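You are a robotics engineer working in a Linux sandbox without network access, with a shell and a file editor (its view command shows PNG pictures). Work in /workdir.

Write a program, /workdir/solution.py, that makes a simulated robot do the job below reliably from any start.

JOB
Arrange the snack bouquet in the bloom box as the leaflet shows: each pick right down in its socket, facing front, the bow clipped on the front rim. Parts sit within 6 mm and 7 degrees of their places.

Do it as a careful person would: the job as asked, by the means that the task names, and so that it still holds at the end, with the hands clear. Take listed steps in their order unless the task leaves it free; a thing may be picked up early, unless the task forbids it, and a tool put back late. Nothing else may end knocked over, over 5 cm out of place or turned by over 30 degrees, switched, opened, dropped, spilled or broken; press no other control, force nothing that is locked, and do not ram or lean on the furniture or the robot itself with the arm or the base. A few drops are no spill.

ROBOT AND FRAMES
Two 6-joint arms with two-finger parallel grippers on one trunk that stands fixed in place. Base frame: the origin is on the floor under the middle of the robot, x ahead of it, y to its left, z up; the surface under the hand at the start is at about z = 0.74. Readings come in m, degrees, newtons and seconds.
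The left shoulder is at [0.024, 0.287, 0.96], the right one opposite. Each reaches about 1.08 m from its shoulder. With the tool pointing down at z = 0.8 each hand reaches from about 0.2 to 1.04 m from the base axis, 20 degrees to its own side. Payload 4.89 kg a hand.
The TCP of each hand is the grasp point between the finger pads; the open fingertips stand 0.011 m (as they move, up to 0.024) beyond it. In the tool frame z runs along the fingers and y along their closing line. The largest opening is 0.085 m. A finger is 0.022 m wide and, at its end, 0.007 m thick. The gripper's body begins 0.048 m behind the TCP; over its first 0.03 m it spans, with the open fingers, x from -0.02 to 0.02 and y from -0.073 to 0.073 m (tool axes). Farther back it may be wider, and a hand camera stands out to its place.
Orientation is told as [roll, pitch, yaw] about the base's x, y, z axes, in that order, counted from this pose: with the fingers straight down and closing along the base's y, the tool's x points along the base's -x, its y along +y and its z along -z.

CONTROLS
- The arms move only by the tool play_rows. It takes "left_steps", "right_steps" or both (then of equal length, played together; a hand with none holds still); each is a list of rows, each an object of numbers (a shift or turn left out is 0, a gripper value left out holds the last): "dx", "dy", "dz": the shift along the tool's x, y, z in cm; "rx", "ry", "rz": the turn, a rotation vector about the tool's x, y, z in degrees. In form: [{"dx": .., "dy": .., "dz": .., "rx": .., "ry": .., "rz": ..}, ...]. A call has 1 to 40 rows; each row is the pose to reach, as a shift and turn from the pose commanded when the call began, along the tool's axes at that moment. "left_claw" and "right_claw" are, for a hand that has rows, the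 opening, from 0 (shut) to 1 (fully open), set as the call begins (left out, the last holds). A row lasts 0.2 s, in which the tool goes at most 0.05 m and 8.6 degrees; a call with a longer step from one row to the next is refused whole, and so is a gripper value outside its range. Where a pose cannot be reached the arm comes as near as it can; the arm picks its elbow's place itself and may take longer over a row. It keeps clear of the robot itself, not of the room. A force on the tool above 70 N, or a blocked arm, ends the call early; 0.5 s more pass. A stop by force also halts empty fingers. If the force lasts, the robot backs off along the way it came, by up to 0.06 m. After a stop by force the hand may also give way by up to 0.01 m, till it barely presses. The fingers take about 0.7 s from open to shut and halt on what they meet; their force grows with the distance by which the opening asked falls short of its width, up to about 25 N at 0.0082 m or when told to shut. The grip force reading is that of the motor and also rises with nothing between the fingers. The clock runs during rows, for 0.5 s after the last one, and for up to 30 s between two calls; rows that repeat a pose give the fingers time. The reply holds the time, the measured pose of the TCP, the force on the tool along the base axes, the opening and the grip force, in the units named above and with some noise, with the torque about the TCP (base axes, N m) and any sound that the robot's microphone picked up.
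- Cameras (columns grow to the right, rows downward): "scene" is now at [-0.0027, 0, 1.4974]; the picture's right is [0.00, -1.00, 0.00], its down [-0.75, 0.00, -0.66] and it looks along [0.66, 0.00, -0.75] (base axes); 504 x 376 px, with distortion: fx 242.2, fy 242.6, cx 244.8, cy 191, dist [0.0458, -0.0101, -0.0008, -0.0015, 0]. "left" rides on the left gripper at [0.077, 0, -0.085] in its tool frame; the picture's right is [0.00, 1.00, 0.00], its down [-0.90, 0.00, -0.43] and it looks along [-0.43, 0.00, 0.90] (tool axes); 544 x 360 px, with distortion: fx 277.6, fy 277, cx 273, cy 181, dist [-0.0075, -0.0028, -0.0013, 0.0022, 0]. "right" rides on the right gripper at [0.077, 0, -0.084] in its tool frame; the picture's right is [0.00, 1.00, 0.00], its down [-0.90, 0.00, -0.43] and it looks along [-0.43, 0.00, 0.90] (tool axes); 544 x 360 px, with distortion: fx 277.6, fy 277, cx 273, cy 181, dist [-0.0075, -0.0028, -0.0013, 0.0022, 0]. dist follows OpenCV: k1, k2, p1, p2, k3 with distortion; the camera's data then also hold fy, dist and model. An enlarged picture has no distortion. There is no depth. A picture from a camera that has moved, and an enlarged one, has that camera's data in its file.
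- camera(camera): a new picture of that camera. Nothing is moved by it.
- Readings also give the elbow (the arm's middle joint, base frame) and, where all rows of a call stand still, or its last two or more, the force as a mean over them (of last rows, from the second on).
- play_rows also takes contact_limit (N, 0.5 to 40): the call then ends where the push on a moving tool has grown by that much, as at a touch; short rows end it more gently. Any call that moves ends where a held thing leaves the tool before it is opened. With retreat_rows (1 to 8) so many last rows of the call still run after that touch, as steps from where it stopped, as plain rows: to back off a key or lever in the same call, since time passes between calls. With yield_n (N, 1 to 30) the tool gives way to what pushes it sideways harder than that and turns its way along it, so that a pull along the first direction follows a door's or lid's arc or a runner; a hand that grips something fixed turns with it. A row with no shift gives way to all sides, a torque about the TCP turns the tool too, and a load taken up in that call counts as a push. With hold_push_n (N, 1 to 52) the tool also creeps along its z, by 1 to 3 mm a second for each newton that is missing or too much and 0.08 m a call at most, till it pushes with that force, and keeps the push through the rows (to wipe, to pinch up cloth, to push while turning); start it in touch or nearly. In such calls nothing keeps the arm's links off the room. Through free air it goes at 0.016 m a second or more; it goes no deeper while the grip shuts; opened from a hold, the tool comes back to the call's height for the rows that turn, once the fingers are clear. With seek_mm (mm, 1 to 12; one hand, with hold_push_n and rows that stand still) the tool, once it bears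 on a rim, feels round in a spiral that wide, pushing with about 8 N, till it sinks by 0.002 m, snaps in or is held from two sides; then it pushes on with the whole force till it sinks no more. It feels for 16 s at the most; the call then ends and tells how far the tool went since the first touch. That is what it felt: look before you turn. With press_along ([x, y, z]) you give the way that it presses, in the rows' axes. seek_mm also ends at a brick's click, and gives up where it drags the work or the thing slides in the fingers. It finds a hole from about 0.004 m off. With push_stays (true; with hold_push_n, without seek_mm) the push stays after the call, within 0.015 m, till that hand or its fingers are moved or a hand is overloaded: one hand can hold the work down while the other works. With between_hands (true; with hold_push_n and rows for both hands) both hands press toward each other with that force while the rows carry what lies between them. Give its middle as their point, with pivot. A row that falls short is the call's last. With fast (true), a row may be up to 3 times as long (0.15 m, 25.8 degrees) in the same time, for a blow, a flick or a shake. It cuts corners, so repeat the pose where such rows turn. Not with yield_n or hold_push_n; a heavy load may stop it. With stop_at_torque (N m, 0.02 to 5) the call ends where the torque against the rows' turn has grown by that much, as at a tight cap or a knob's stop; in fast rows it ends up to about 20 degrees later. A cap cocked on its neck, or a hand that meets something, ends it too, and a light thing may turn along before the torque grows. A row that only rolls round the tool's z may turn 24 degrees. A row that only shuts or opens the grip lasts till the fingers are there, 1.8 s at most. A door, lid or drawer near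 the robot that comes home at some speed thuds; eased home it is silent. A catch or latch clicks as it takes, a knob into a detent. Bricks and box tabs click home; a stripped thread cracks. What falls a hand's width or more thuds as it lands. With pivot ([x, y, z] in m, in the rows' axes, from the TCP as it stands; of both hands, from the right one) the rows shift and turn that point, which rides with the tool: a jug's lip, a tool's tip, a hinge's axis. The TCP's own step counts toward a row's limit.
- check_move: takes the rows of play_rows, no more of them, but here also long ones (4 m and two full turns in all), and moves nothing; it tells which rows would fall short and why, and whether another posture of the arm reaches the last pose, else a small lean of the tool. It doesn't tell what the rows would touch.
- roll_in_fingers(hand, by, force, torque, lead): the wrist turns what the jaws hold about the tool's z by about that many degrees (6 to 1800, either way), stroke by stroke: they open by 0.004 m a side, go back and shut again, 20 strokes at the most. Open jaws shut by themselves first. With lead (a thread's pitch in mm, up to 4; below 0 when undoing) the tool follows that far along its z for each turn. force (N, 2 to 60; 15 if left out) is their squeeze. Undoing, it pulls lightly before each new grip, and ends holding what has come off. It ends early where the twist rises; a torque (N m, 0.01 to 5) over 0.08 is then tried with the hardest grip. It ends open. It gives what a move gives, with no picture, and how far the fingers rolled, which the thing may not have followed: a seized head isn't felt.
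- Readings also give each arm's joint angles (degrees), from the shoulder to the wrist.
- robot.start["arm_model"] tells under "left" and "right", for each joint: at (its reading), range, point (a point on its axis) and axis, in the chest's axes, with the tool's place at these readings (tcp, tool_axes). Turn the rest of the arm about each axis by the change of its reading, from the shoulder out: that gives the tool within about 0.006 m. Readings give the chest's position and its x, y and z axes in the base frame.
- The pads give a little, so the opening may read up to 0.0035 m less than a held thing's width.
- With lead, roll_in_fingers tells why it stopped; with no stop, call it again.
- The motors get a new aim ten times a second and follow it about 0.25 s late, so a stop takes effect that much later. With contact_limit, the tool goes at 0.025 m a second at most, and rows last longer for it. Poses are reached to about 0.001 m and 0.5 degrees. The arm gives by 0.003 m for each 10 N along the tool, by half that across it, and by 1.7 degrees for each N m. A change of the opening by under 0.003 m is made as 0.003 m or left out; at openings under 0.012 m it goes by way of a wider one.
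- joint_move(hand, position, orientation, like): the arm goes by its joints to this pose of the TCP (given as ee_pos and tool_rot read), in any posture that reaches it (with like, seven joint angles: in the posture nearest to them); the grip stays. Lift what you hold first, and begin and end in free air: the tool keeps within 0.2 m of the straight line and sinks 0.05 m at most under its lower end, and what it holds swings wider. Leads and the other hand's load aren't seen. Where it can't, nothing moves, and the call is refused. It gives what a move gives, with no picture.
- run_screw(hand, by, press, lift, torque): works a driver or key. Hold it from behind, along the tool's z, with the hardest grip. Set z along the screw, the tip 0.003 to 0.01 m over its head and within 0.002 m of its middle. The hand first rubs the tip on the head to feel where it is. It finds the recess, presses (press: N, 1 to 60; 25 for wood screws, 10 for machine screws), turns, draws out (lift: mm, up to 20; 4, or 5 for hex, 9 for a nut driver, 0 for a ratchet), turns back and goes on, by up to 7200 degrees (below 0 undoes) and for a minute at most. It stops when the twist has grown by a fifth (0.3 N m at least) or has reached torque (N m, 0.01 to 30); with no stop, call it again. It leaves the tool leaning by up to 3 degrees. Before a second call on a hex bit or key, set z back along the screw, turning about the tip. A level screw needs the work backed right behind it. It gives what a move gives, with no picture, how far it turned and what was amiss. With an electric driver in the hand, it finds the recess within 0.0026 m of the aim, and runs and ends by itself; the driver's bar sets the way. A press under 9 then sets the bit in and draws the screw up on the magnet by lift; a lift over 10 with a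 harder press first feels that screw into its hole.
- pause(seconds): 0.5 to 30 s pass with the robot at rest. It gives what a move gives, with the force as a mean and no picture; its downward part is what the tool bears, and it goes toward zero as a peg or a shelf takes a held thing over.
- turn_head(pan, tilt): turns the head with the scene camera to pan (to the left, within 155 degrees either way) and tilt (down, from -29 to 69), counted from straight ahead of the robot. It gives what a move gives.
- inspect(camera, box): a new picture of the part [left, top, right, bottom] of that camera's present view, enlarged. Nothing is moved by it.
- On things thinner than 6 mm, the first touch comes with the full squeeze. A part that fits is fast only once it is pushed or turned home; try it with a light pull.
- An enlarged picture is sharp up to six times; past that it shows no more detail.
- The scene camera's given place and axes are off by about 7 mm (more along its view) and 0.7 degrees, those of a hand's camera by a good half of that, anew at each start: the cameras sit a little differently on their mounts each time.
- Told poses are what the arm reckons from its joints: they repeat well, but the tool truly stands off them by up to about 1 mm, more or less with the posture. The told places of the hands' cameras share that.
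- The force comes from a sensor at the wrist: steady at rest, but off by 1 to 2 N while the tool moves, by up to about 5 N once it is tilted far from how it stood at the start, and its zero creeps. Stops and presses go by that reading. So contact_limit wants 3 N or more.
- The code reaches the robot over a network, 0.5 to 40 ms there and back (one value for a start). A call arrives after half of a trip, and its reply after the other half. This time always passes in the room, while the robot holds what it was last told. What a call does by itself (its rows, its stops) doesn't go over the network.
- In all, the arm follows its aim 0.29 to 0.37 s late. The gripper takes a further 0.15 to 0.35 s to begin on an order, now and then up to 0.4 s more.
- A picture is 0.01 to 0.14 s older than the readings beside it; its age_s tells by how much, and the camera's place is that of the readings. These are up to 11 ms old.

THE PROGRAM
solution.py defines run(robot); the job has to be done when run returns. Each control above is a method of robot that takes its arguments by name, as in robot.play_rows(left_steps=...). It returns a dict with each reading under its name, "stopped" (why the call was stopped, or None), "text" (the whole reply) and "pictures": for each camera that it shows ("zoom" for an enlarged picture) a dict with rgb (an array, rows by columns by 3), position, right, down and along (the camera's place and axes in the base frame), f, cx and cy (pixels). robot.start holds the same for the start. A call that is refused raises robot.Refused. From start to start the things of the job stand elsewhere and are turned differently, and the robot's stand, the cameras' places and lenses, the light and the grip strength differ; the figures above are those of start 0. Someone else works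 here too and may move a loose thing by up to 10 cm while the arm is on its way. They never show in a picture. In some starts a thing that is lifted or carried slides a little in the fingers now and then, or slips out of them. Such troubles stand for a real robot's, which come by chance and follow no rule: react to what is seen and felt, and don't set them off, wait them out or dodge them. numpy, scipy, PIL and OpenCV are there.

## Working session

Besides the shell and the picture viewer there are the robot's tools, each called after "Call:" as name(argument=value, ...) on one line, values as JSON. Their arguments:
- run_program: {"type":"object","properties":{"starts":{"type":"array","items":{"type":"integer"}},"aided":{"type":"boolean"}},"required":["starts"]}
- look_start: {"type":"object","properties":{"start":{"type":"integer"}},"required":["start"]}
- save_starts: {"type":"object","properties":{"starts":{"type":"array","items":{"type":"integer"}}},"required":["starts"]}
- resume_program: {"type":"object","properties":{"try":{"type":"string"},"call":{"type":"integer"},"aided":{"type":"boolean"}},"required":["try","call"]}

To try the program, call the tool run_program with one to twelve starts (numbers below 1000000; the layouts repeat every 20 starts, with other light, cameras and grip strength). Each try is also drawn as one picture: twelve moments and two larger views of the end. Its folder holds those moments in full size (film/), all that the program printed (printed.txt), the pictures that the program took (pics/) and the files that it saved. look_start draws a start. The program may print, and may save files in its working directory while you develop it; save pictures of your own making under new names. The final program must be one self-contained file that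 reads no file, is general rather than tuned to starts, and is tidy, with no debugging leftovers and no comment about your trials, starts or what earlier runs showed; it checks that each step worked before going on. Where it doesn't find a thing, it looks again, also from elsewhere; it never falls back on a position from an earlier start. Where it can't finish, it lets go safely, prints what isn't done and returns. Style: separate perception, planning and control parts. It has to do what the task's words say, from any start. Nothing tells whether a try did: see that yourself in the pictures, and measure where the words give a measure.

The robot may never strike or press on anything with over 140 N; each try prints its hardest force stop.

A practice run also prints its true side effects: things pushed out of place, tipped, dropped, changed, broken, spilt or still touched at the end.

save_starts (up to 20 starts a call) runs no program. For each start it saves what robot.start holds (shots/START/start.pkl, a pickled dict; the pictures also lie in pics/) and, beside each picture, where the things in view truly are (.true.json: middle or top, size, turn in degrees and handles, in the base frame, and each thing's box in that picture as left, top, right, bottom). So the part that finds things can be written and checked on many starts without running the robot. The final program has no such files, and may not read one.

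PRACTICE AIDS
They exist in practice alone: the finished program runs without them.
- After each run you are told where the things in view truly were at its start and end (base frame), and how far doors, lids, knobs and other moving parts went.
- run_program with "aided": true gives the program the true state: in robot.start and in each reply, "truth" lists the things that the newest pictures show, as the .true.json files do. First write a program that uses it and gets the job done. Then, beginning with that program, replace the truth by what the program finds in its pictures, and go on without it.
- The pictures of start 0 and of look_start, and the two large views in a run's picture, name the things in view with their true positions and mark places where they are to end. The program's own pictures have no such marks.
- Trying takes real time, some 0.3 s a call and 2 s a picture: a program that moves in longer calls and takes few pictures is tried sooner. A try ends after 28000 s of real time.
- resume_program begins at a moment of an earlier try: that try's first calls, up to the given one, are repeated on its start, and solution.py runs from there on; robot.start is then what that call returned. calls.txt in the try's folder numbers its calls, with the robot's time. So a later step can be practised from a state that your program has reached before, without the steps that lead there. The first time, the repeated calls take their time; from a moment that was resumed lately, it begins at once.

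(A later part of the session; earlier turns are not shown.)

View /workdir/m0.png

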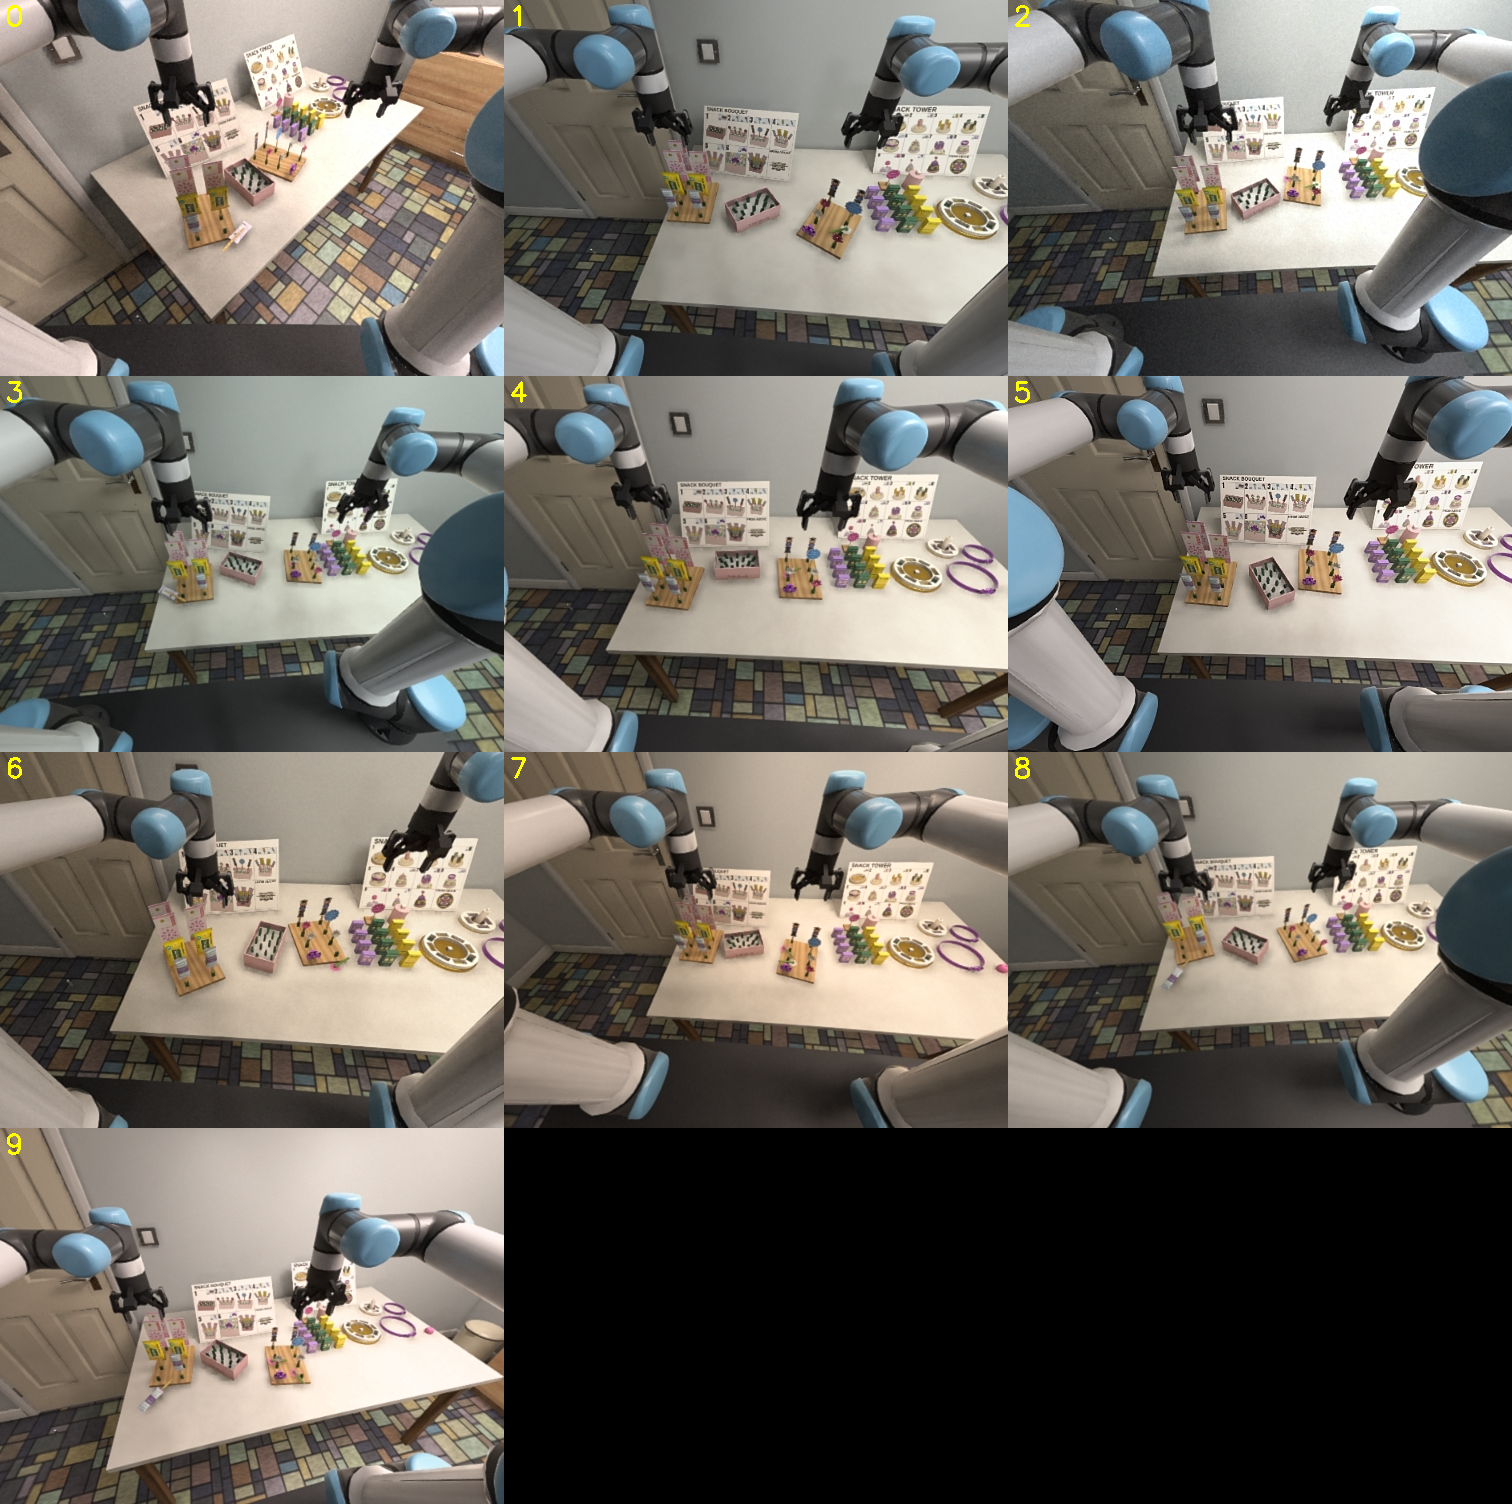

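View /workdir/m1.png

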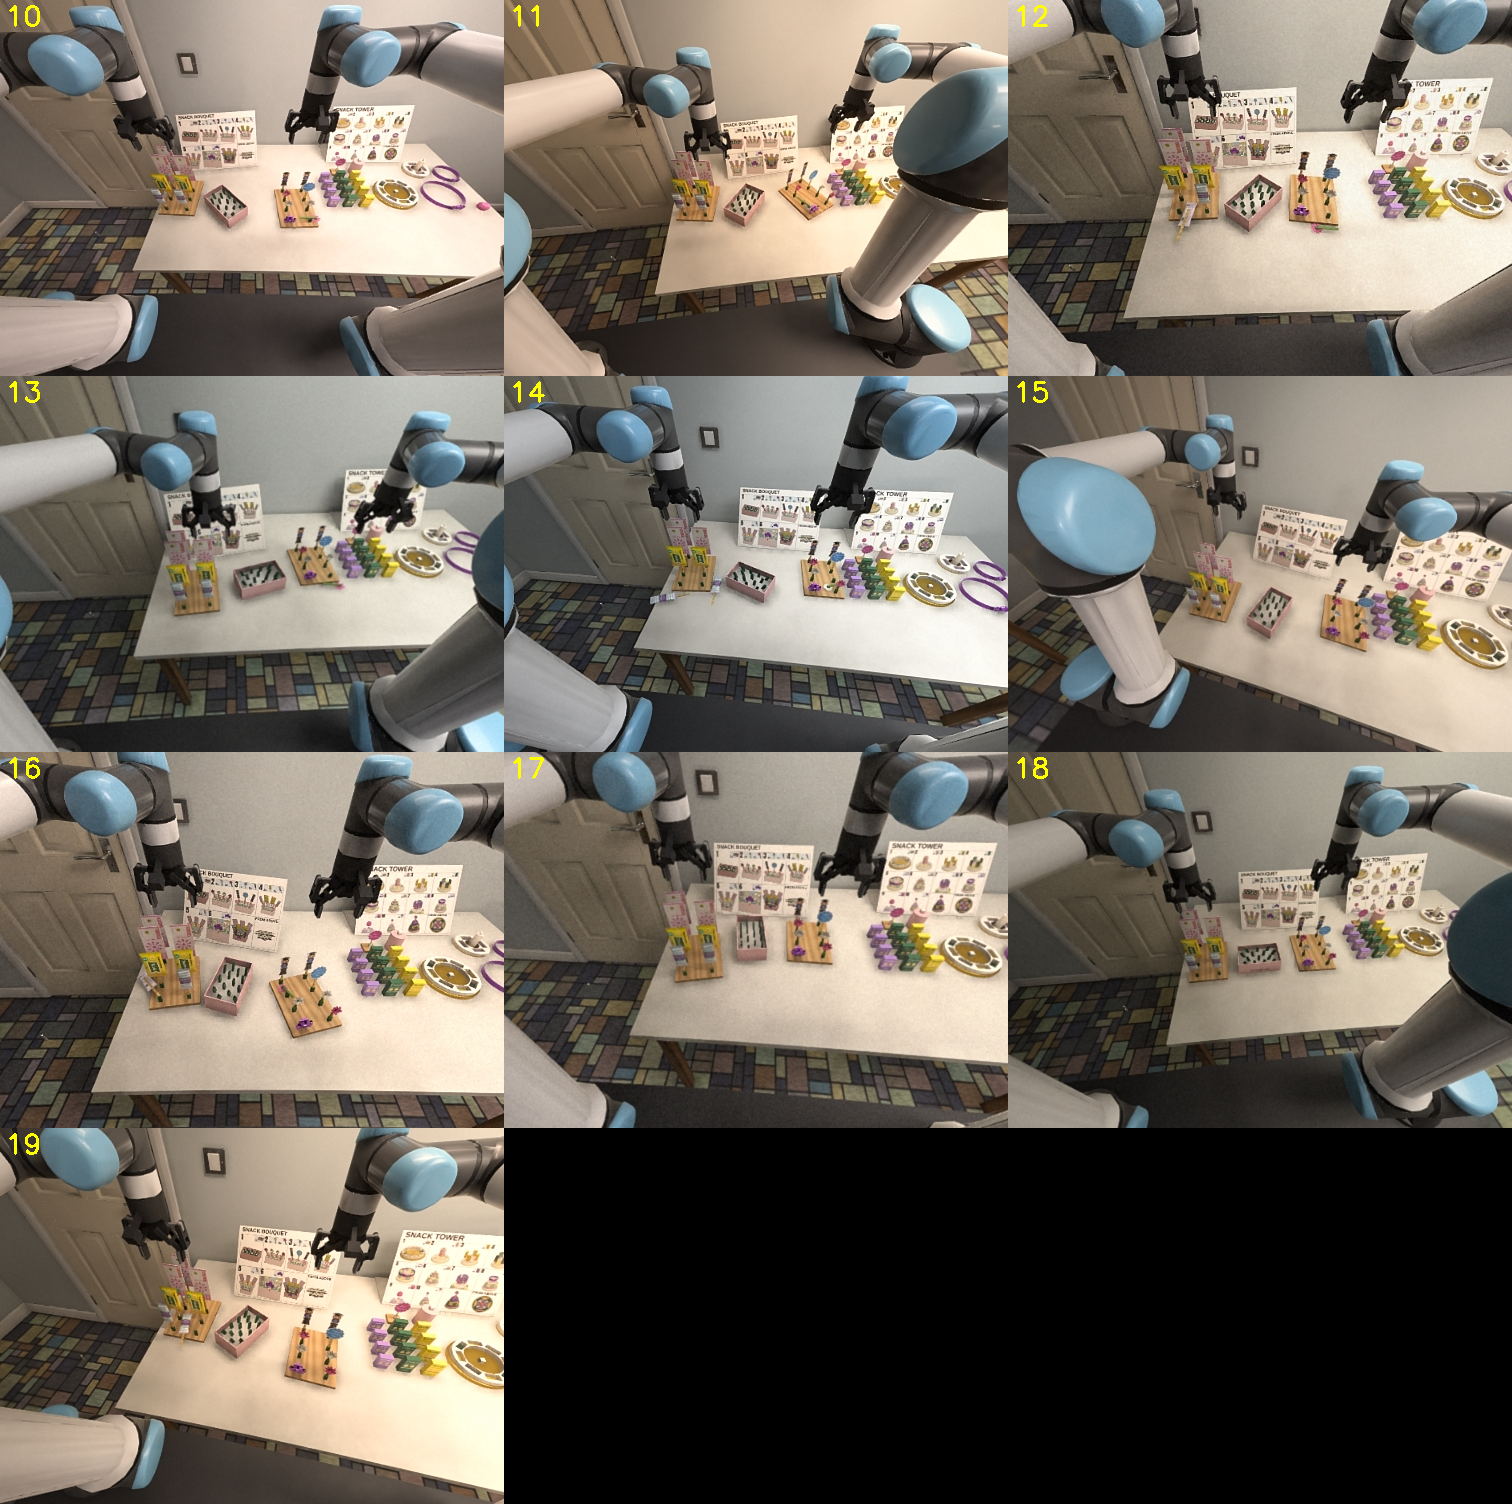

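```bash
mkdir -p /workdir/dev; cd /workdir; cat > dev/base.py <<'E'
import numpy as np, cv2, pickle, json
from scipy.spatial.transform import Rotation as Rot
R0=np.diag([-1.,1,-1])
def rpy2R(r): return Rot.from_euler('xyz',r,degrees=True).as_matrix()@R0
def R2rpy(R): return Rot.from_matrix(R@R0).as_euler('xyz',degrees=True)
class Arm:
    def __init__(s,robot,side):
        s.r=robot;s.side=side
        s.p=np.array(robot.start[side+'_ee_pos']);s.R=rpy2R(robot.start[side+'_tool_rot']);s.last=robot.start
    def rows(s,p,R,step=0.045,ang=8.0):
        d=s.R.T@(np.array(p)-s.p);rv=Rot.from_matrix(s.R.T@R).as_rotvec(degrees=True)
        n=int(max(1,np.ceil(np.linalg.norm(d)/step),np.ceil(np.linalg.norm(rv)/ang)))
        return [dict(zip(('dx','dy','dz','rx','ry','rz'),map(float,np.r_[d*100*k/n,rv*k/n]))) for k in range(1,n+1)]
    def go(s,p,R=None,claw=None,step=0.045,hold=1,**kw):
        R=s.R if R is None else R
        rows=s.rows(p,R,step);rows+=[rows[-1]]*hold
        a={s.side+'_steps':rows}
        if claw is not None:a[s.side+'_claw']=claw
        o=s.r.play_rows(**a,**kw);s.last=o
        s.p=np.array(p,float);s.R=R
        e=np.array(o[s.side+'_ee_pos'])
        if o['stopped'] or np.linalg.norm(e-s.p)>0.004:
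            print('stop/short',o['stopped'],e,s.p);s.p=e;s.R=rpy2R(o[s.side+'_tool_rot'])
        return o
CAMP=np.array([0.077,0,-0.085]);CAMR=np.array([[0,1,0],[-.902,0,-.432],[-.432,0,.902]]).T
def look_pose(cam,target,up_dir):
    z=np.array(target,float)-cam;z/=np.linalg.norm(z)
    y=np.array(up_dir,float);y-=z*(y@z);y/=np.linalg.norm(y)
    x=np.cross(y,z);R=Rot.from_matrix(np.c_[x,y,z]@CAMR.T).as_matrix()
    return np.array(cam)-R@CAMP,R
E
cat dev/base.py > solution.py; cat >> solution.py <<'E'
def run(robot):
    L=Arm(robot,'left');R=Arm(robot,'right')
    o=robot.inspect(camera='scene',box=[170,100,272,176]);print(o['text']);print({k:v for k,v in o['pictures']['zoom'].items() if k!='rgb'},o['pictures']['zoom']['rgb'].shape)
    p,Q=look_pose(np.array([0.68,0.08,1.1]),[0.93,0.08,0.85],[0,0,1])
    o=L.go(p,Q);print(o['text'],o['pictures'].keys())
    o=robot.camera(camera='left');print(o['text'])
    for b in ([100,60,280,180],[260,60,440,180],[100,170,280,290],[260,170,440,290]):
        o=robot.inspect(camera='left',box=b)
    print({k:v for k,v in o['pictures']['zoom'].items() if k!='rgb'},o['pictures']['zoom']['rgb'].shape)
E
```

```text
(no output)
```

Call:
run_program(starts=[4], aided=true)

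```text
start 4: the program ran to its end; ended at 3 s after 7 calls; force stops 0; side effects: none; picture: runs/003_start4/film.png
truly, at the start (base frame, m): bloom box middle [0.746, 0.079, 0.774], turned -84.0 degrees; pink daisy pick middle [0.608, -0.233, 0.801], turned -90.0 degrees; white daisy pick middle [0.668, -0.137, 0.801], turned -90.0 degrees; white daisy pick middle [0.668, -0.233, 0.801], turned -90.0 degrees; pink daisy pick middle [0.717, -0.159, 0.762], turned -146.0 degrees; owl pick middle [0.794, -0.138, 0.828], turned -90.0 degrees; greeting pick middle [0.734, -0.234, 0.823], turned -90.0 degrees; owl pick middle [0.793, -0.234, 0.828], turned -90.0 degrees; coconut pick middle [0.546, 0.381, 0.837], turned -96.0 degrees; wafer pick middle [0.605, 0.375, 0.848], turned -96.0 degrees; wafer pick middle [0.596, 0.28, 0.848], turned -96.0 degrees; coconut pick middle [0.537, 0.286, 0.837], turned -96.0 degrees; money pick middle [0.669, 0.369, 0.874], turned -96.0 degrees; money pick middle [0.66, 0.273, 0.874], turned -96.0 degrees; money pick middle [0.729, 0.363, 0.874], turned -96.0 degrees; clip-on bow middle [0.609, -0.137, 0.786], turned -90.0 degrees
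truly, at the end (base frame, m): bloom box middle [0.746, 0.079, 0.774], turned -84.0 degrees; pink daisy pick middle [0.608, -0.233, 0.801], turned -90.0 degrees; white daisy pick middle [0.668, -0.137, 0.801], turned -90.0 degrees; white daisy pick middle [0.668, -0.233, 0.801], turned -90.0 degrees; pink daisy pick middle [0.717, -0.159, 0.762], turned -146.0 degrees; owl pick middle [0.794, -0.138, 0.828], turned -90.0 degrees; greeting pick middle [0.734, -0.234, 0.823], turned -90.0 degrees; owl pick middle [0.793, -0.234, 0.828], turned -90.0 degrees; coconut pick middle [0.546, 0.381, 0.837], turned -96.0 degrees; wafer pick middle [0.605, 0.375, 0.848], turned -96.0 degrees; wafer pick middle [0.596, 0.28, 0.848], turned -96.0 degrees; coconut pick middle [0.537, 0.286, 0.837], turned -96.0 degrees; money pick middle [0.669, 0.369, 0.874], turned -96.0 degrees; money pick middle [0.66, 0.273, 0.874], turned -96.0 degrees; money pick middle [0.729, 0.363, 0.874], turned -96.0 degrees; clip-on bow middle [0.609, -0.137, 0.786], turned -90.0 degrees
4.97 times; it has an f, cx and cy of its own
{'position': array([1.5000e-03, 3.9000e-03, 1.5042e+00]), 'right': array([ 0.0435, -0.9991,  0.    ]), 'down': array([-0.6989, -0.0304, -0.7145]), 'along': array([ 0.7139,  0.0311, -0.6996]), 'f': 1184.2, 'cx': 369.0, 'cy': 448.8, 'age_s': 0.031} (376, 504, 3)
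time: 2.4
left_ee_pos: [0.7805, 0.0802, 1.0451]
left_tool_rot: [0.0, -19.5, 0.3]
left_contact_force: [-0.6, 0.7, -0.7]
left_ft_torque: [-0.14, -0.03, -0.03]
left_finger_gap: 0.0852
left_finger_force: 0.0
left_joint angles: [17.3, 33.2, 0.0, 67.8, 119.6, 95.8, 16.7]
left_elbow: [0.2801, 0.3441, 1.316]
right_ee_pos: [0.5315, -0.1764, 1.137]
right_tool_rot: [0.0, 0.1, 0.0]
right_contact_force: [-0.1, 0.1, -0.2]
right_ft_torque: [0.0, -0.01, 0.02]
right_finger_gap: 0.0852
right_finger_force: 0.0
right_joint angles: [12.7, 3.0, 0.0, 87.8, 90.7, 90.0, 12.7]
right_elbow: [0.0799, -0.4079, 1.384]
left joints allow a turn about the tool's z of: [190.0, -150.0]
chest position: [0.0, -0.0001, 0.96]
chest axes: [[1.0, -0.0001, 0.0001], [0.0001, 1.0, -0.0001], [-0.0001, 0.0001, 1.0]]
head pan, tilt: [2.5, 44.4] dict_keys([])
taken
{'position': array([0.679 , 0.08  , 1.0996]), 'right': array([-0.0047,  1.    , -0.0013]), 'down': array([0.7069, 0.0042, 0.7073]), 'along': array([ 0.7073,  0.0023, -0.7069]), 'f': 823.3, 'cx': 43.5, 'cy': 32.7, 'age_s': 0.027} (358, 544, 3)
```

```bash
cd /workdir; ls runs/003_start4 runs/003_start4/pics; cat runs/003_start4/calls.txt | cut -c1-200; python3 -c "
import cv2,glob,numpy as np
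f=sorted(glob.glob('runs/003_start4/pics/*.png'));print(f)
z=[cv2.imread(x) for x in f if 'zoom' in x]
c=cv2.imread([x for x in f if 'left' in x][-1])
m=np.vstack([np.hstack(z[1:3]),np.hstack(z[3:5])])
cv2.imwrite('v.png',m[::-1,::-1]);cv2.imwrite('v2.png',np.hstack([c[::-1,::-1],z[0][:360]]))
"
```

```text
runs/003_start4:
calls.txt
film
film.png
pics
printed.txt
solution.py

runs/003_start4/pics:
000_left.json
000_left.png
000_right.json
000_right.png
000_scene.json
000_scene.png
001_zoom.json
001_zoom.png
003_left.json
003_left.png
004_zoom.json
004_zoom.png
005_zoom.json
005_zoom.png
006_zoom.json
006_zoom.png
007_zoom.json
007_zoom.png
1 0.1 s inspect
2 2.4 s play_rows
3 2.4 s camera
4 2.4 s inspect
5 2.5 s inspect
6 2.5 s inspect
7 2.6 s inspect
['runs/003_start4/pics/000_left.png', 'runs/003_start4/pics/000_right.png', 'runs/003_start4/pics/000_scene.png', 'runs/003_start4/pics/001_zoom.png', 'runs/003_start4/pics/003_left.png', 'runs/003_start4/pics/004_zoom.png', 'runs/003_start4/pics/005_zoom.png', 'runs/003_start4/pics/006_zoom.png', 'runs/003_start4/pics/007_zoom.png']
```

View /workdir/v.png

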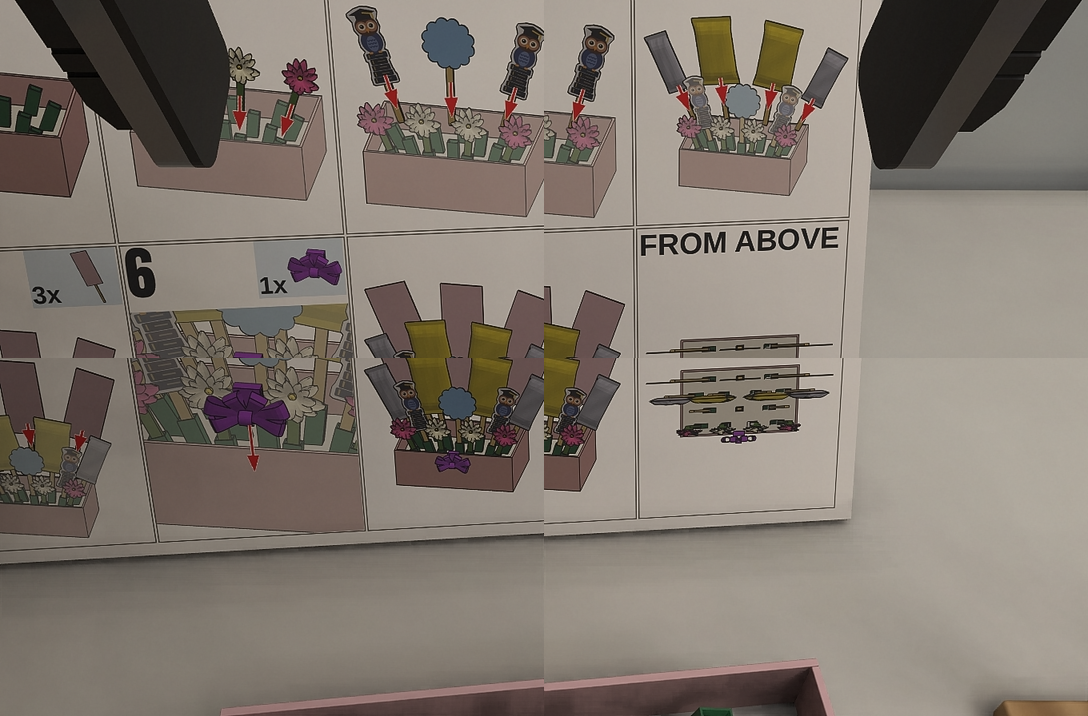

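View /workdir/v2.png

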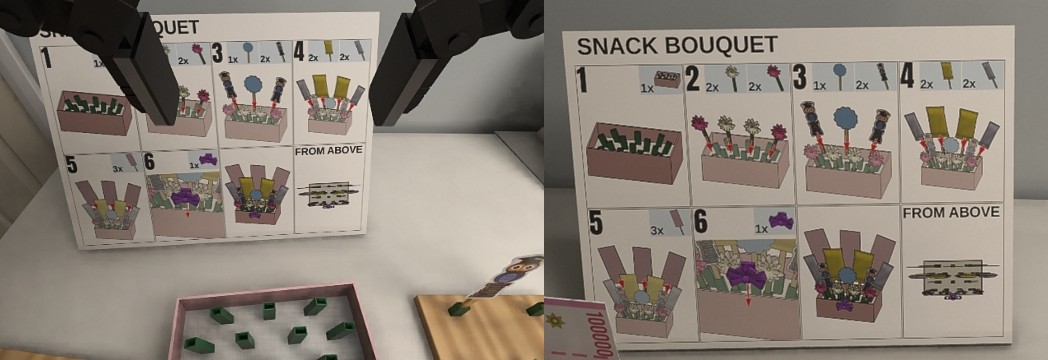

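```bash
cd /workdir; cat dev/base.py > solution.py; cat >> solution.py <<'E'
def run(robot):
    L=Arm(robot,'left');R=Arm(robot,'right')
    def shot(A,cam,tg,up,boxes,name):
        p,Q=look_pose(np.array(cam),tg,up)
        o=A.go(p,Q,hold=2)
        o=robot.camera(camera=A.side);pickle.dump(o,open(name+'.pkl','wb'))
        for i,b in enumerate(boxes):
            o=robot.inspect(camera=A.side,box=b);pickle.dump(o,open(name+'_%d.pkl'%i,'wb'))
    c=[136,70,408,250]
    shot(L,[0.74,0.08,1.0],[0.93,0.08,0.80],[0,0,1],[[120,120,300,240],[280,120,460,240],[120,20,300,140]],'leaf')
    shot(L,[0.746,0.079,1.0],[0.746,0.079,0.76],[1,0,0],[[136,90,408,270]],'boxtop')
    shot(L,[0.56,0.079,0.92],[0.746,0.079,0.78],[1,0,0],[[136,90,408,270]],'boxfront')
    shot(L,[0.56,0.079,1.2],[0.746,0.079,0.78],[1,0,0],[],'x')
    shot(L,[0.30,0.34,1.1],[0.6,0.33,0.84],[1,0,0],[[136,90,408,270]],'snack')
    shot(L,[0.30,0.34,0.92],[0.6,0.33,0.84],[1,0,0],[[136,90,408,270]],'snack2')
    shot(R,[0.70,-0.185,1.05],[0.70,-0.185,0.76],[1,0,0],[[136,90,408,270]],'rtop')
    shot(R,[0.44,-0.185,0.95],[0.68,-0.185,0.79],[1,0,0],[[136,90,408,270],[290,130,380,190]],'rfront')
    shot(R,[0.47,-0.137,0.83],[0.609,-0.137,0.786],[0,0,1],[[182,120,362,240]],'bow')
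E
cat > dev/v.py <<'E'
import sys,pickle,cv2,numpy as np
def load(f):
    if f.endswith('.pkl'):
        o=pickle.load(open(f,'rb'));o=o.get('pictures',o)
        p=list(o.values())[0] if 'rgb' not in o else o
        return p['rgb'][::-1,::-1,::-1]
    return cv2.imread(f)[::-1,::-1]
def mont(ims,cols,out='/workdir/v.png',sc=1):
    h=max(i.shape[0] for i in ims);w=max(i.shape[1] for i in ims)
    ims=[cv2.copyMakeBorder(np.ascontiguousarray(i),0,h-i.shape[0],0,w-i.shape[1],0) for i in ims]
    while len(ims)%cols: ims.append(np.zeros_like(ims[0]))
    m=np.vstack([np.hstack(ims[i:i+cols]) for i in range(0,len(ims),cols)])
    if sc!=1:m=cv2.resize(m,None,fx=sc,fy=sc,interpolation=cv2.INTER_CUBIC if sc>1 else cv2.INTER_AREA)
    cv2.imwrite(out,m)
if __name__=='__main__':
    mont([load(f) for f in sys.argv[3:]],int(sys.argv[1]),sc=float(sys.argv[2]))
E
```

```text
(no output)
```

Call:
run_program(starts=[4], aided=true)

```text
start 4: the program ran to its end; ended at 22 s after 29 calls; force stops 0; side effects: none; picture: runs/004_start4/film.png
truly, at the start (base frame, m): bloom box middle [0.746, 0.079, 0.774], turned -84.0 degrees; pink daisy pick middle [0.608, -0.233, 0.801], turned -90.0 degrees; white daisy pick middle [0.668, -0.137, 0.801], turned -90.0 degrees; white daisy pick middle [0.668, -0.233, 0.801], turned -90.0 degrees; pink daisy pick middle [0.717, -0.159, 0.762], turned -146.0 degrees; owl pick middle [0.794, -0.138, 0.828], turned -90.0 degrees; greeting pick middle [0.734, -0.234, 0.823], turned -90.0 degrees; owl pick middle [0.793, -0.234, 0.828], turned -90.0 degrees; coconut pick middle [0.546, 0.381, 0.837], turned -96.0 degrees; wafer pick middle [0.605, 0.375, 0.848], turned -96.0 degrees; wafer pick middle [0.596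, 0.28, 0.848], turned -96.0 degrees; coconut pick middle [0.537, 0.286, 0.837], turned -96.0 degrees; money pick middle [0.669, 0.369, 0.874], turned -96.0 degrees; money pick middle [0.66, 0.273, 0.874], turned -96.0 degrees; money pick middle [0.729, 0.363, 0.874], turned -96.0 degrees; clip-on bow middle [0.609, -0.137, 0.786], turned -90.0 degrees
truly, at the end (base frame, m): bloom box middle [0.746, 0.079, 0.774], turned -84.0 degrees; pink daisy pick middle [0.608, -0.233, 0.801], turned -90.0 degrees; white daisy pick middle [0.668, -0.137, 0.801], turned -90.0 degrees; white daisy pick middle [0.668, -0.233, 0.801], turned -90.0 degrees; pink daisy pick middle [0.717, -0.159, 0.762], turned -146.0 degrees; owl pick middle [0.794, -0.138, 0.828], turned -90.0 degrees; greeting pick middle [0.734, -0.234, 0.823], turned -90.0 degrees; owl pick middle [0.793, -0.234, 0.828], turned -90.0 degrees; coconut pick middle [0.546, 0.381, 0.837], turned -96.0 degrees; wafer pick middle [0.605, 0.375, 0.848], turned -96.0 degrees; wafer pick middle [0.596, 0.28, 0.848], turned -96.0 degrees; coconut pick middle [0.537, 0.286, 0.837], turned -96.0 degrees; money pick middle [0.669, 0.369, 0.874], turned -96.0 degrees; money pick middle [0.66, 0.273, 0.874], turned -96.0 degrees; money pick middle [0.729, 0.363, 0.874], turned -96.0 degrees; clip-on bow middle [0.609, -0.137, 0.786], turned -90.0 degrees
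stop/short None [0.4105 0.3396 0.9706] [0.41464951 0.34038208 0.92305667]
```

```bash
cd /workdir/runs/004_start4; python3 ../../dev/v.py 2 1.3 boxtop_0.pkl boxfront_0.pkl snack_0.pkl snack2_0.pkl; cp ../../v.png ../../v2.png;  python3 ../../dev/v.py 2 1.3 rtop_0.pkl rfront_0.pkl rfront_1.pkl bow_0.pkl; python3 -c "
import pickle
o=pickle.load(open('boxtop.pkl','rb'));print(o.keys());print(o['truth'][:2])"
```

```text
dict_keys(['stopped', 'text', 'taken', 'truth', 'pictures'])
[{'name': 'bloom box', 'centre': [0.746, 0.079, 0.774], 'size': [0.19, 0.112, 0.068], 'yaw': -84.0, 'tilt': 0, 'foot_top_z': [0.74, 0.808]}, {'name': 'pink daisy pick', 'centre': [0.608, -0.233, 0.801], 'size': [0.042, 0.016, 0.091], 'yaw': -90.0, 'tilt': 2, 'foot_top_z': [0.755, 0.847]}]
```

View /workdir/v2.png

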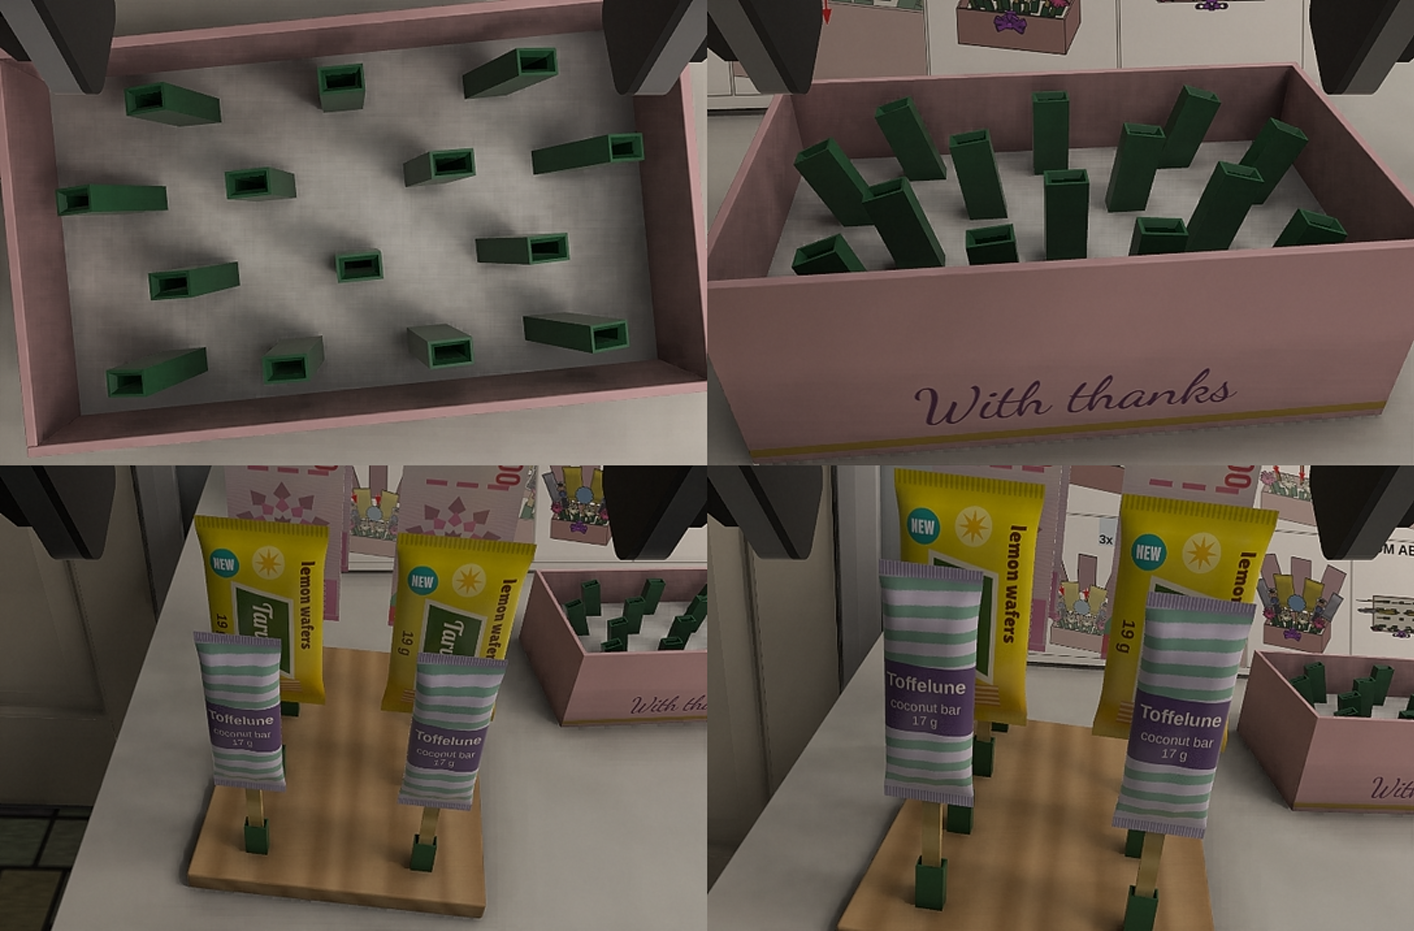

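View /workdir/v.png

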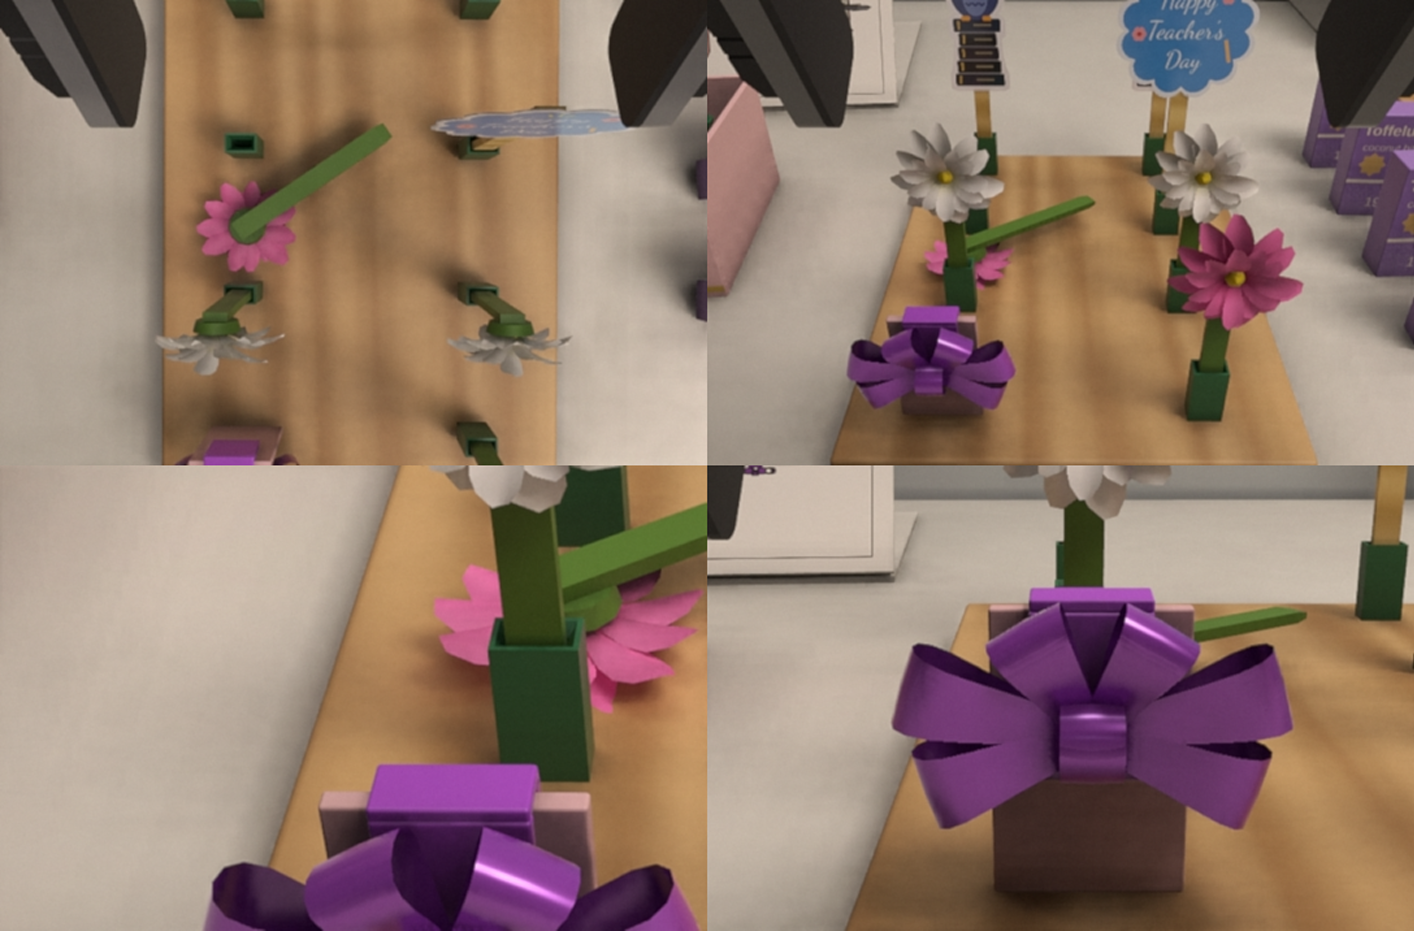

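```bash
cd /workdir; cat >> dev/base.py <<'E'
def toolR(yaw,pitch=0,roll=0):
    return Rot.from_euler('z',yaw,degrees=True).as_matrix()@Rot.from_euler('y',pitch,degrees=True).as_matrix()@Rot.from_euler('x',roll,degrees=True).as_matrix()@R0
def aim(Q,target,dist):
    cam=np.array(target)-dist*(Q@CAMR[:,2]);return cam-Q@CAMP
def save(A,name,box=None):
    r=A.r
    o=r.camera(camera=A.side) if box is None else r.inspect(camera=A.side,box=[int(b) for b in box])
    p=list(o['pictures'].values())[0]
    p=dict(p);p['ee']=A.last[A.side+'_ee_pos'];p['rot']=A.last[A.side+'_tool_rot'];p['gap']=A.last[A.side+'_finger_gap'];p['side']=A.side
    p['read']={k:v for k,v in A.last.items() if k not in('pictures','text')}
    pickle.dump(p,open(name+'.pkl','wb'));return p
def zb(z,u=273,v=181): return [u-272/z,v-180/z,u+272/z,v+180/z]
E
cat dev/base.py > solution.py; cat >> solution.py <<'E'
def run(robot):
    L=Arm(robot,'left');R=Arm(robot,'right')
    c=[0.746,0.079,0.78]
    R.go([0.45,-0.45,1.15])
    k=0
    for A in (L,R):
        for yaw,pitch,d in [(0,25,.27),(0,-5,.3),(45,10,.27),(90,0,.3),(90,35,.27),(135,10,.28),(0,40,.27),(-45,10,.27),(-90,0,.3),(-135,10,.28),(-90,35,.27),(0,10,.4)]:
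            Q=toolR(yaw,pitch);p=aim(Q,c,d)
            A.go([p[0],p[1],1.13],Q)
            A.go(p,Q,hold=3);save(A,'box%02d'%k,zb(2))
            if pitch==25:
                save(A,'mouth%02d'%k,zb(6));save(A,'full%02d'%k)
            A.go([p[0],p[1],1.13],Q);k+=1
        A.go([0.45,0.45 if A is L else -0.45,1.15],toolR(0))
    # gripper shape
    R.go([0.55,-0.1,1.1],toolR(90))
    p,Q=look_pose(np.array([0.55,0.3,1.25]),[0.55,-0.1,1.17],[0,0,1])
    p,Q=look_pose(np.array([0.55,0.25,1.17]),[0.55,-0.1,1.17],[0,0,1])
    L.go(p,Q,hold=3)
    for cl in (1,.6,.35,.15,0):
        o=R.go(R.p,claw=cl,hold=6);print(cl,o['right_finger_gap'],o['right_finger_force'],o['right_ee_pos']);save(L,'grip%d'%(cl*100),zb(1.6))
    R.go(R.p,toolR(0),hold=3);save(L,'gripside',zb(1.6))
    R.go(R.p,toolR(-90),hold=3);save(L,'gripback',zb(1.6))
E
```

```text
(no output)
```

Call:
run_program(starts=[4])

```text
start 4: the program ran to its end; ended at 151 s after 119 calls; force stops 0; side effects: none; picture: runs/005_start4/film.png
truly, at the start (base frame, m): bloom box middle [0.746, 0.079, 0.774], turned -84.0 degrees; pink daisy pick middle [0.608, -0.233, 0.801], turned -90.0 degrees; white daisy pick middle [0.668, -0.137, 0.801], turned -90.0 degrees; white daisy pick middle [0.668, -0.233, 0.801], turned -90.0 degrees; pink daisy pick middle [0.717, -0.159, 0.762], turned -146.0 degrees; owl pick middle [0.794, -0.138, 0.828], turned -90.0 degrees; greeting pick middle [0.734, -0.234, 0.823], turned -90.0 degrees; owl pick middle [0.793, -0.234, 0.828], turned -90.0 degrees; coconut pick middle [0.546, 0.381, 0.837], turned -96.0 degrees; wafer pick middle [0.605, 0.375, 0.848], turned -96.0 degrees; wafer pick middle [0.596, 0.28, 0.848], turned -96.0 degrees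; coconut pick middle [0.537, 0.286, 0.837], turned -96.0 degrees; money pick middle [0.669, 0.369, 0.874], turned -96.0 degrees; money pick middle [0.66, 0.273, 0.874], turned -96.0 degrees; money pick middle [0.729, 0.363, 0.874], turned -96.0 degrees; clip-on bow middle [0.609, -0.137, 0.786], turned -90.0 degrees
truly, at the end (base frame, m): bloom box middle [0.746, 0.079, 0.774], turned -84.0 degrees; pink daisy pick middle [0.608, -0.233, 0.801], turned -90.0 degrees; white daisy pick middle [0.668, -0.137, 0.801], turned -90.0 degrees; white daisy pick middle [0.668, -0.233, 0.801], turned -90.0 degrees; pink daisy pick middle [0.717, -0.159, 0.762], turned -146.0 degrees; owl pick middle [0.794, -0.138, 0.828], turned -90.0 degrees; greeting pick middle [0.734, -0.234, 0.823], turned -90.0 degrees; owl pick middle [0.793, -0.234, 0.828], turned -90.0 degrees; coconut pick middle [0.546, 0.381, 0.837], turned -96.0 degrees; wafer pick middle [0.605, 0.375, 0.848], turned -96.0 degrees; wafer pick middle [0.596, 0.28, 0.848], turned -96.0 degrees; coconut pick middle [0.537, 0.286, 0.837], turned -96.0 degrees; money pick middle [0.669, 0.369, 0.874], turned -96.0 degrees; money pick middle [0.66, 0.273, 0.874], turned -96.0 degrees; money pick middle [0.729, 0.363, 0.874], turned -96.0 degrees; clip-on bow middle [0.609, -0.137, 0.786], turned -90.0 degrees
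ne [0.7435 0.0227 1.0209] [0.746      0.02053638 1.13      ]
stop/short None [0.7401 0.0261 1.0249] [0.69954758 0.079      1.13      ]
stop/short None [0.7319 0.0364 1.031 ] [0.69954758 0.079      1.06824547]
stop/short None [ 0.6934 -0.0541  1.1334] [0.77707586 0.079      1.13      ]
stop/short None [ 0.6997 -0.0433  1.1165] [0.77707586 0.079      0.94043862]
stop/short None [ 0.699  -0.0424  1.1167] [0.77707586 0.079      1.13      ]
stop/short None [0.7023 0.0748 1.1293] [0.7378629 0.0708629 1.13     ]
stop/short None [0.7361 0.0699 0.9869] [0.7378629 0.0708629 1.13     ]
stop/short None [0.7454 0.0257 1.1286] [0.746      0.13746362 1.13      ]
stop/short None [0.7437 0.0351 1.1118] [0.746      0.13746362 0.93260494]
stop/short None [0.7439 0.0348 1.1117] [0.746      0.13746362 1.13      ]
stop/short None [0.7426 0.037  1.1126] [0.75603785 0.06896215 1.13      ]
stop/short None [0.7561 0.0684 1.089 ] [0.75603785 0.06896215 1.13      ]
stop/short None [0.7551 0.0678 1.089 ] [0.81754155 0.079      1.13      ]
stop/short None [0.7553 0.067  1.0858] [0.81754155 0.079      0.92692879]
stop/short None [0.7544 0.0663 1.0858] [0.81754155 0.079      1.13      ]
stop/short None [0.7523 0.0658 1.086 ] [0.7378629 0.0871371 1.13     ]
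stop/short None [0.7501 0.0657 1.0788] [0.7378629  0.0871371  0.94301483]
stop/short None [0.7483 0.0648 1.0787] [0.7378629 0.0871371 1.13     ]
stop/short None [0.746  0.0885 1.0978] [0.746  0.1316 1.13  ]
stop/short None [0.7458 0.1031 1.0543] [0.746  0.1316 0.9656]
stop/short None [0.7458 0.104  1.0547] [0.746  0.1316 1.13  ]
stop/short None [0.7458 0.104  1.0567] [0.75603785 0.08903785 1.13      ]
stop/short None [0.7445 0.1048 1.0546] [0.75603785 0.08903785 0.95264796]
stop/short None [0.7448 0.1049 1.056 ] [0.75603785 0.08903785 1.13      ]
stop/short None [0.7446 0.106  1.057 ] [0.746      0.02053638 1.13      ]
stop/short None [0.7448 0.1058 1.0561] [0.746      0.02053638 0.93260494]
stop/short None [0.7437 0.1056 1.0559] [0.746      0.02053638 1.13      ]
stop/short None [0.7437 0.1057 1.057 ] [0.69954758 0.079      1.13      ]
stop/short None [0.7427 0.1067 1.057 ] [0.69954758 0.079      1.06824547]
stop/short None [0.7425 0.1077 1.0573] [0.69954758 0.079      1.13      ]
stop/short None [0.7404 0.1059 1.058 ] [ 0.45 -0.45  1.15]
1 0.0852 0.0 [0.5503, -0.1002, 1.0986]
0.6 0.0512 0.0 [0.5503, -0.1002, 1.0986]
0.35 0.03 0.1 [0.5503, -0.1002, 1.0986]
0.15 0.0133 0.1 [0.5503, -0.1002, 1.0986]
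0 0.0 30.2 [0.5503, -0.1002, 1.0986]
```

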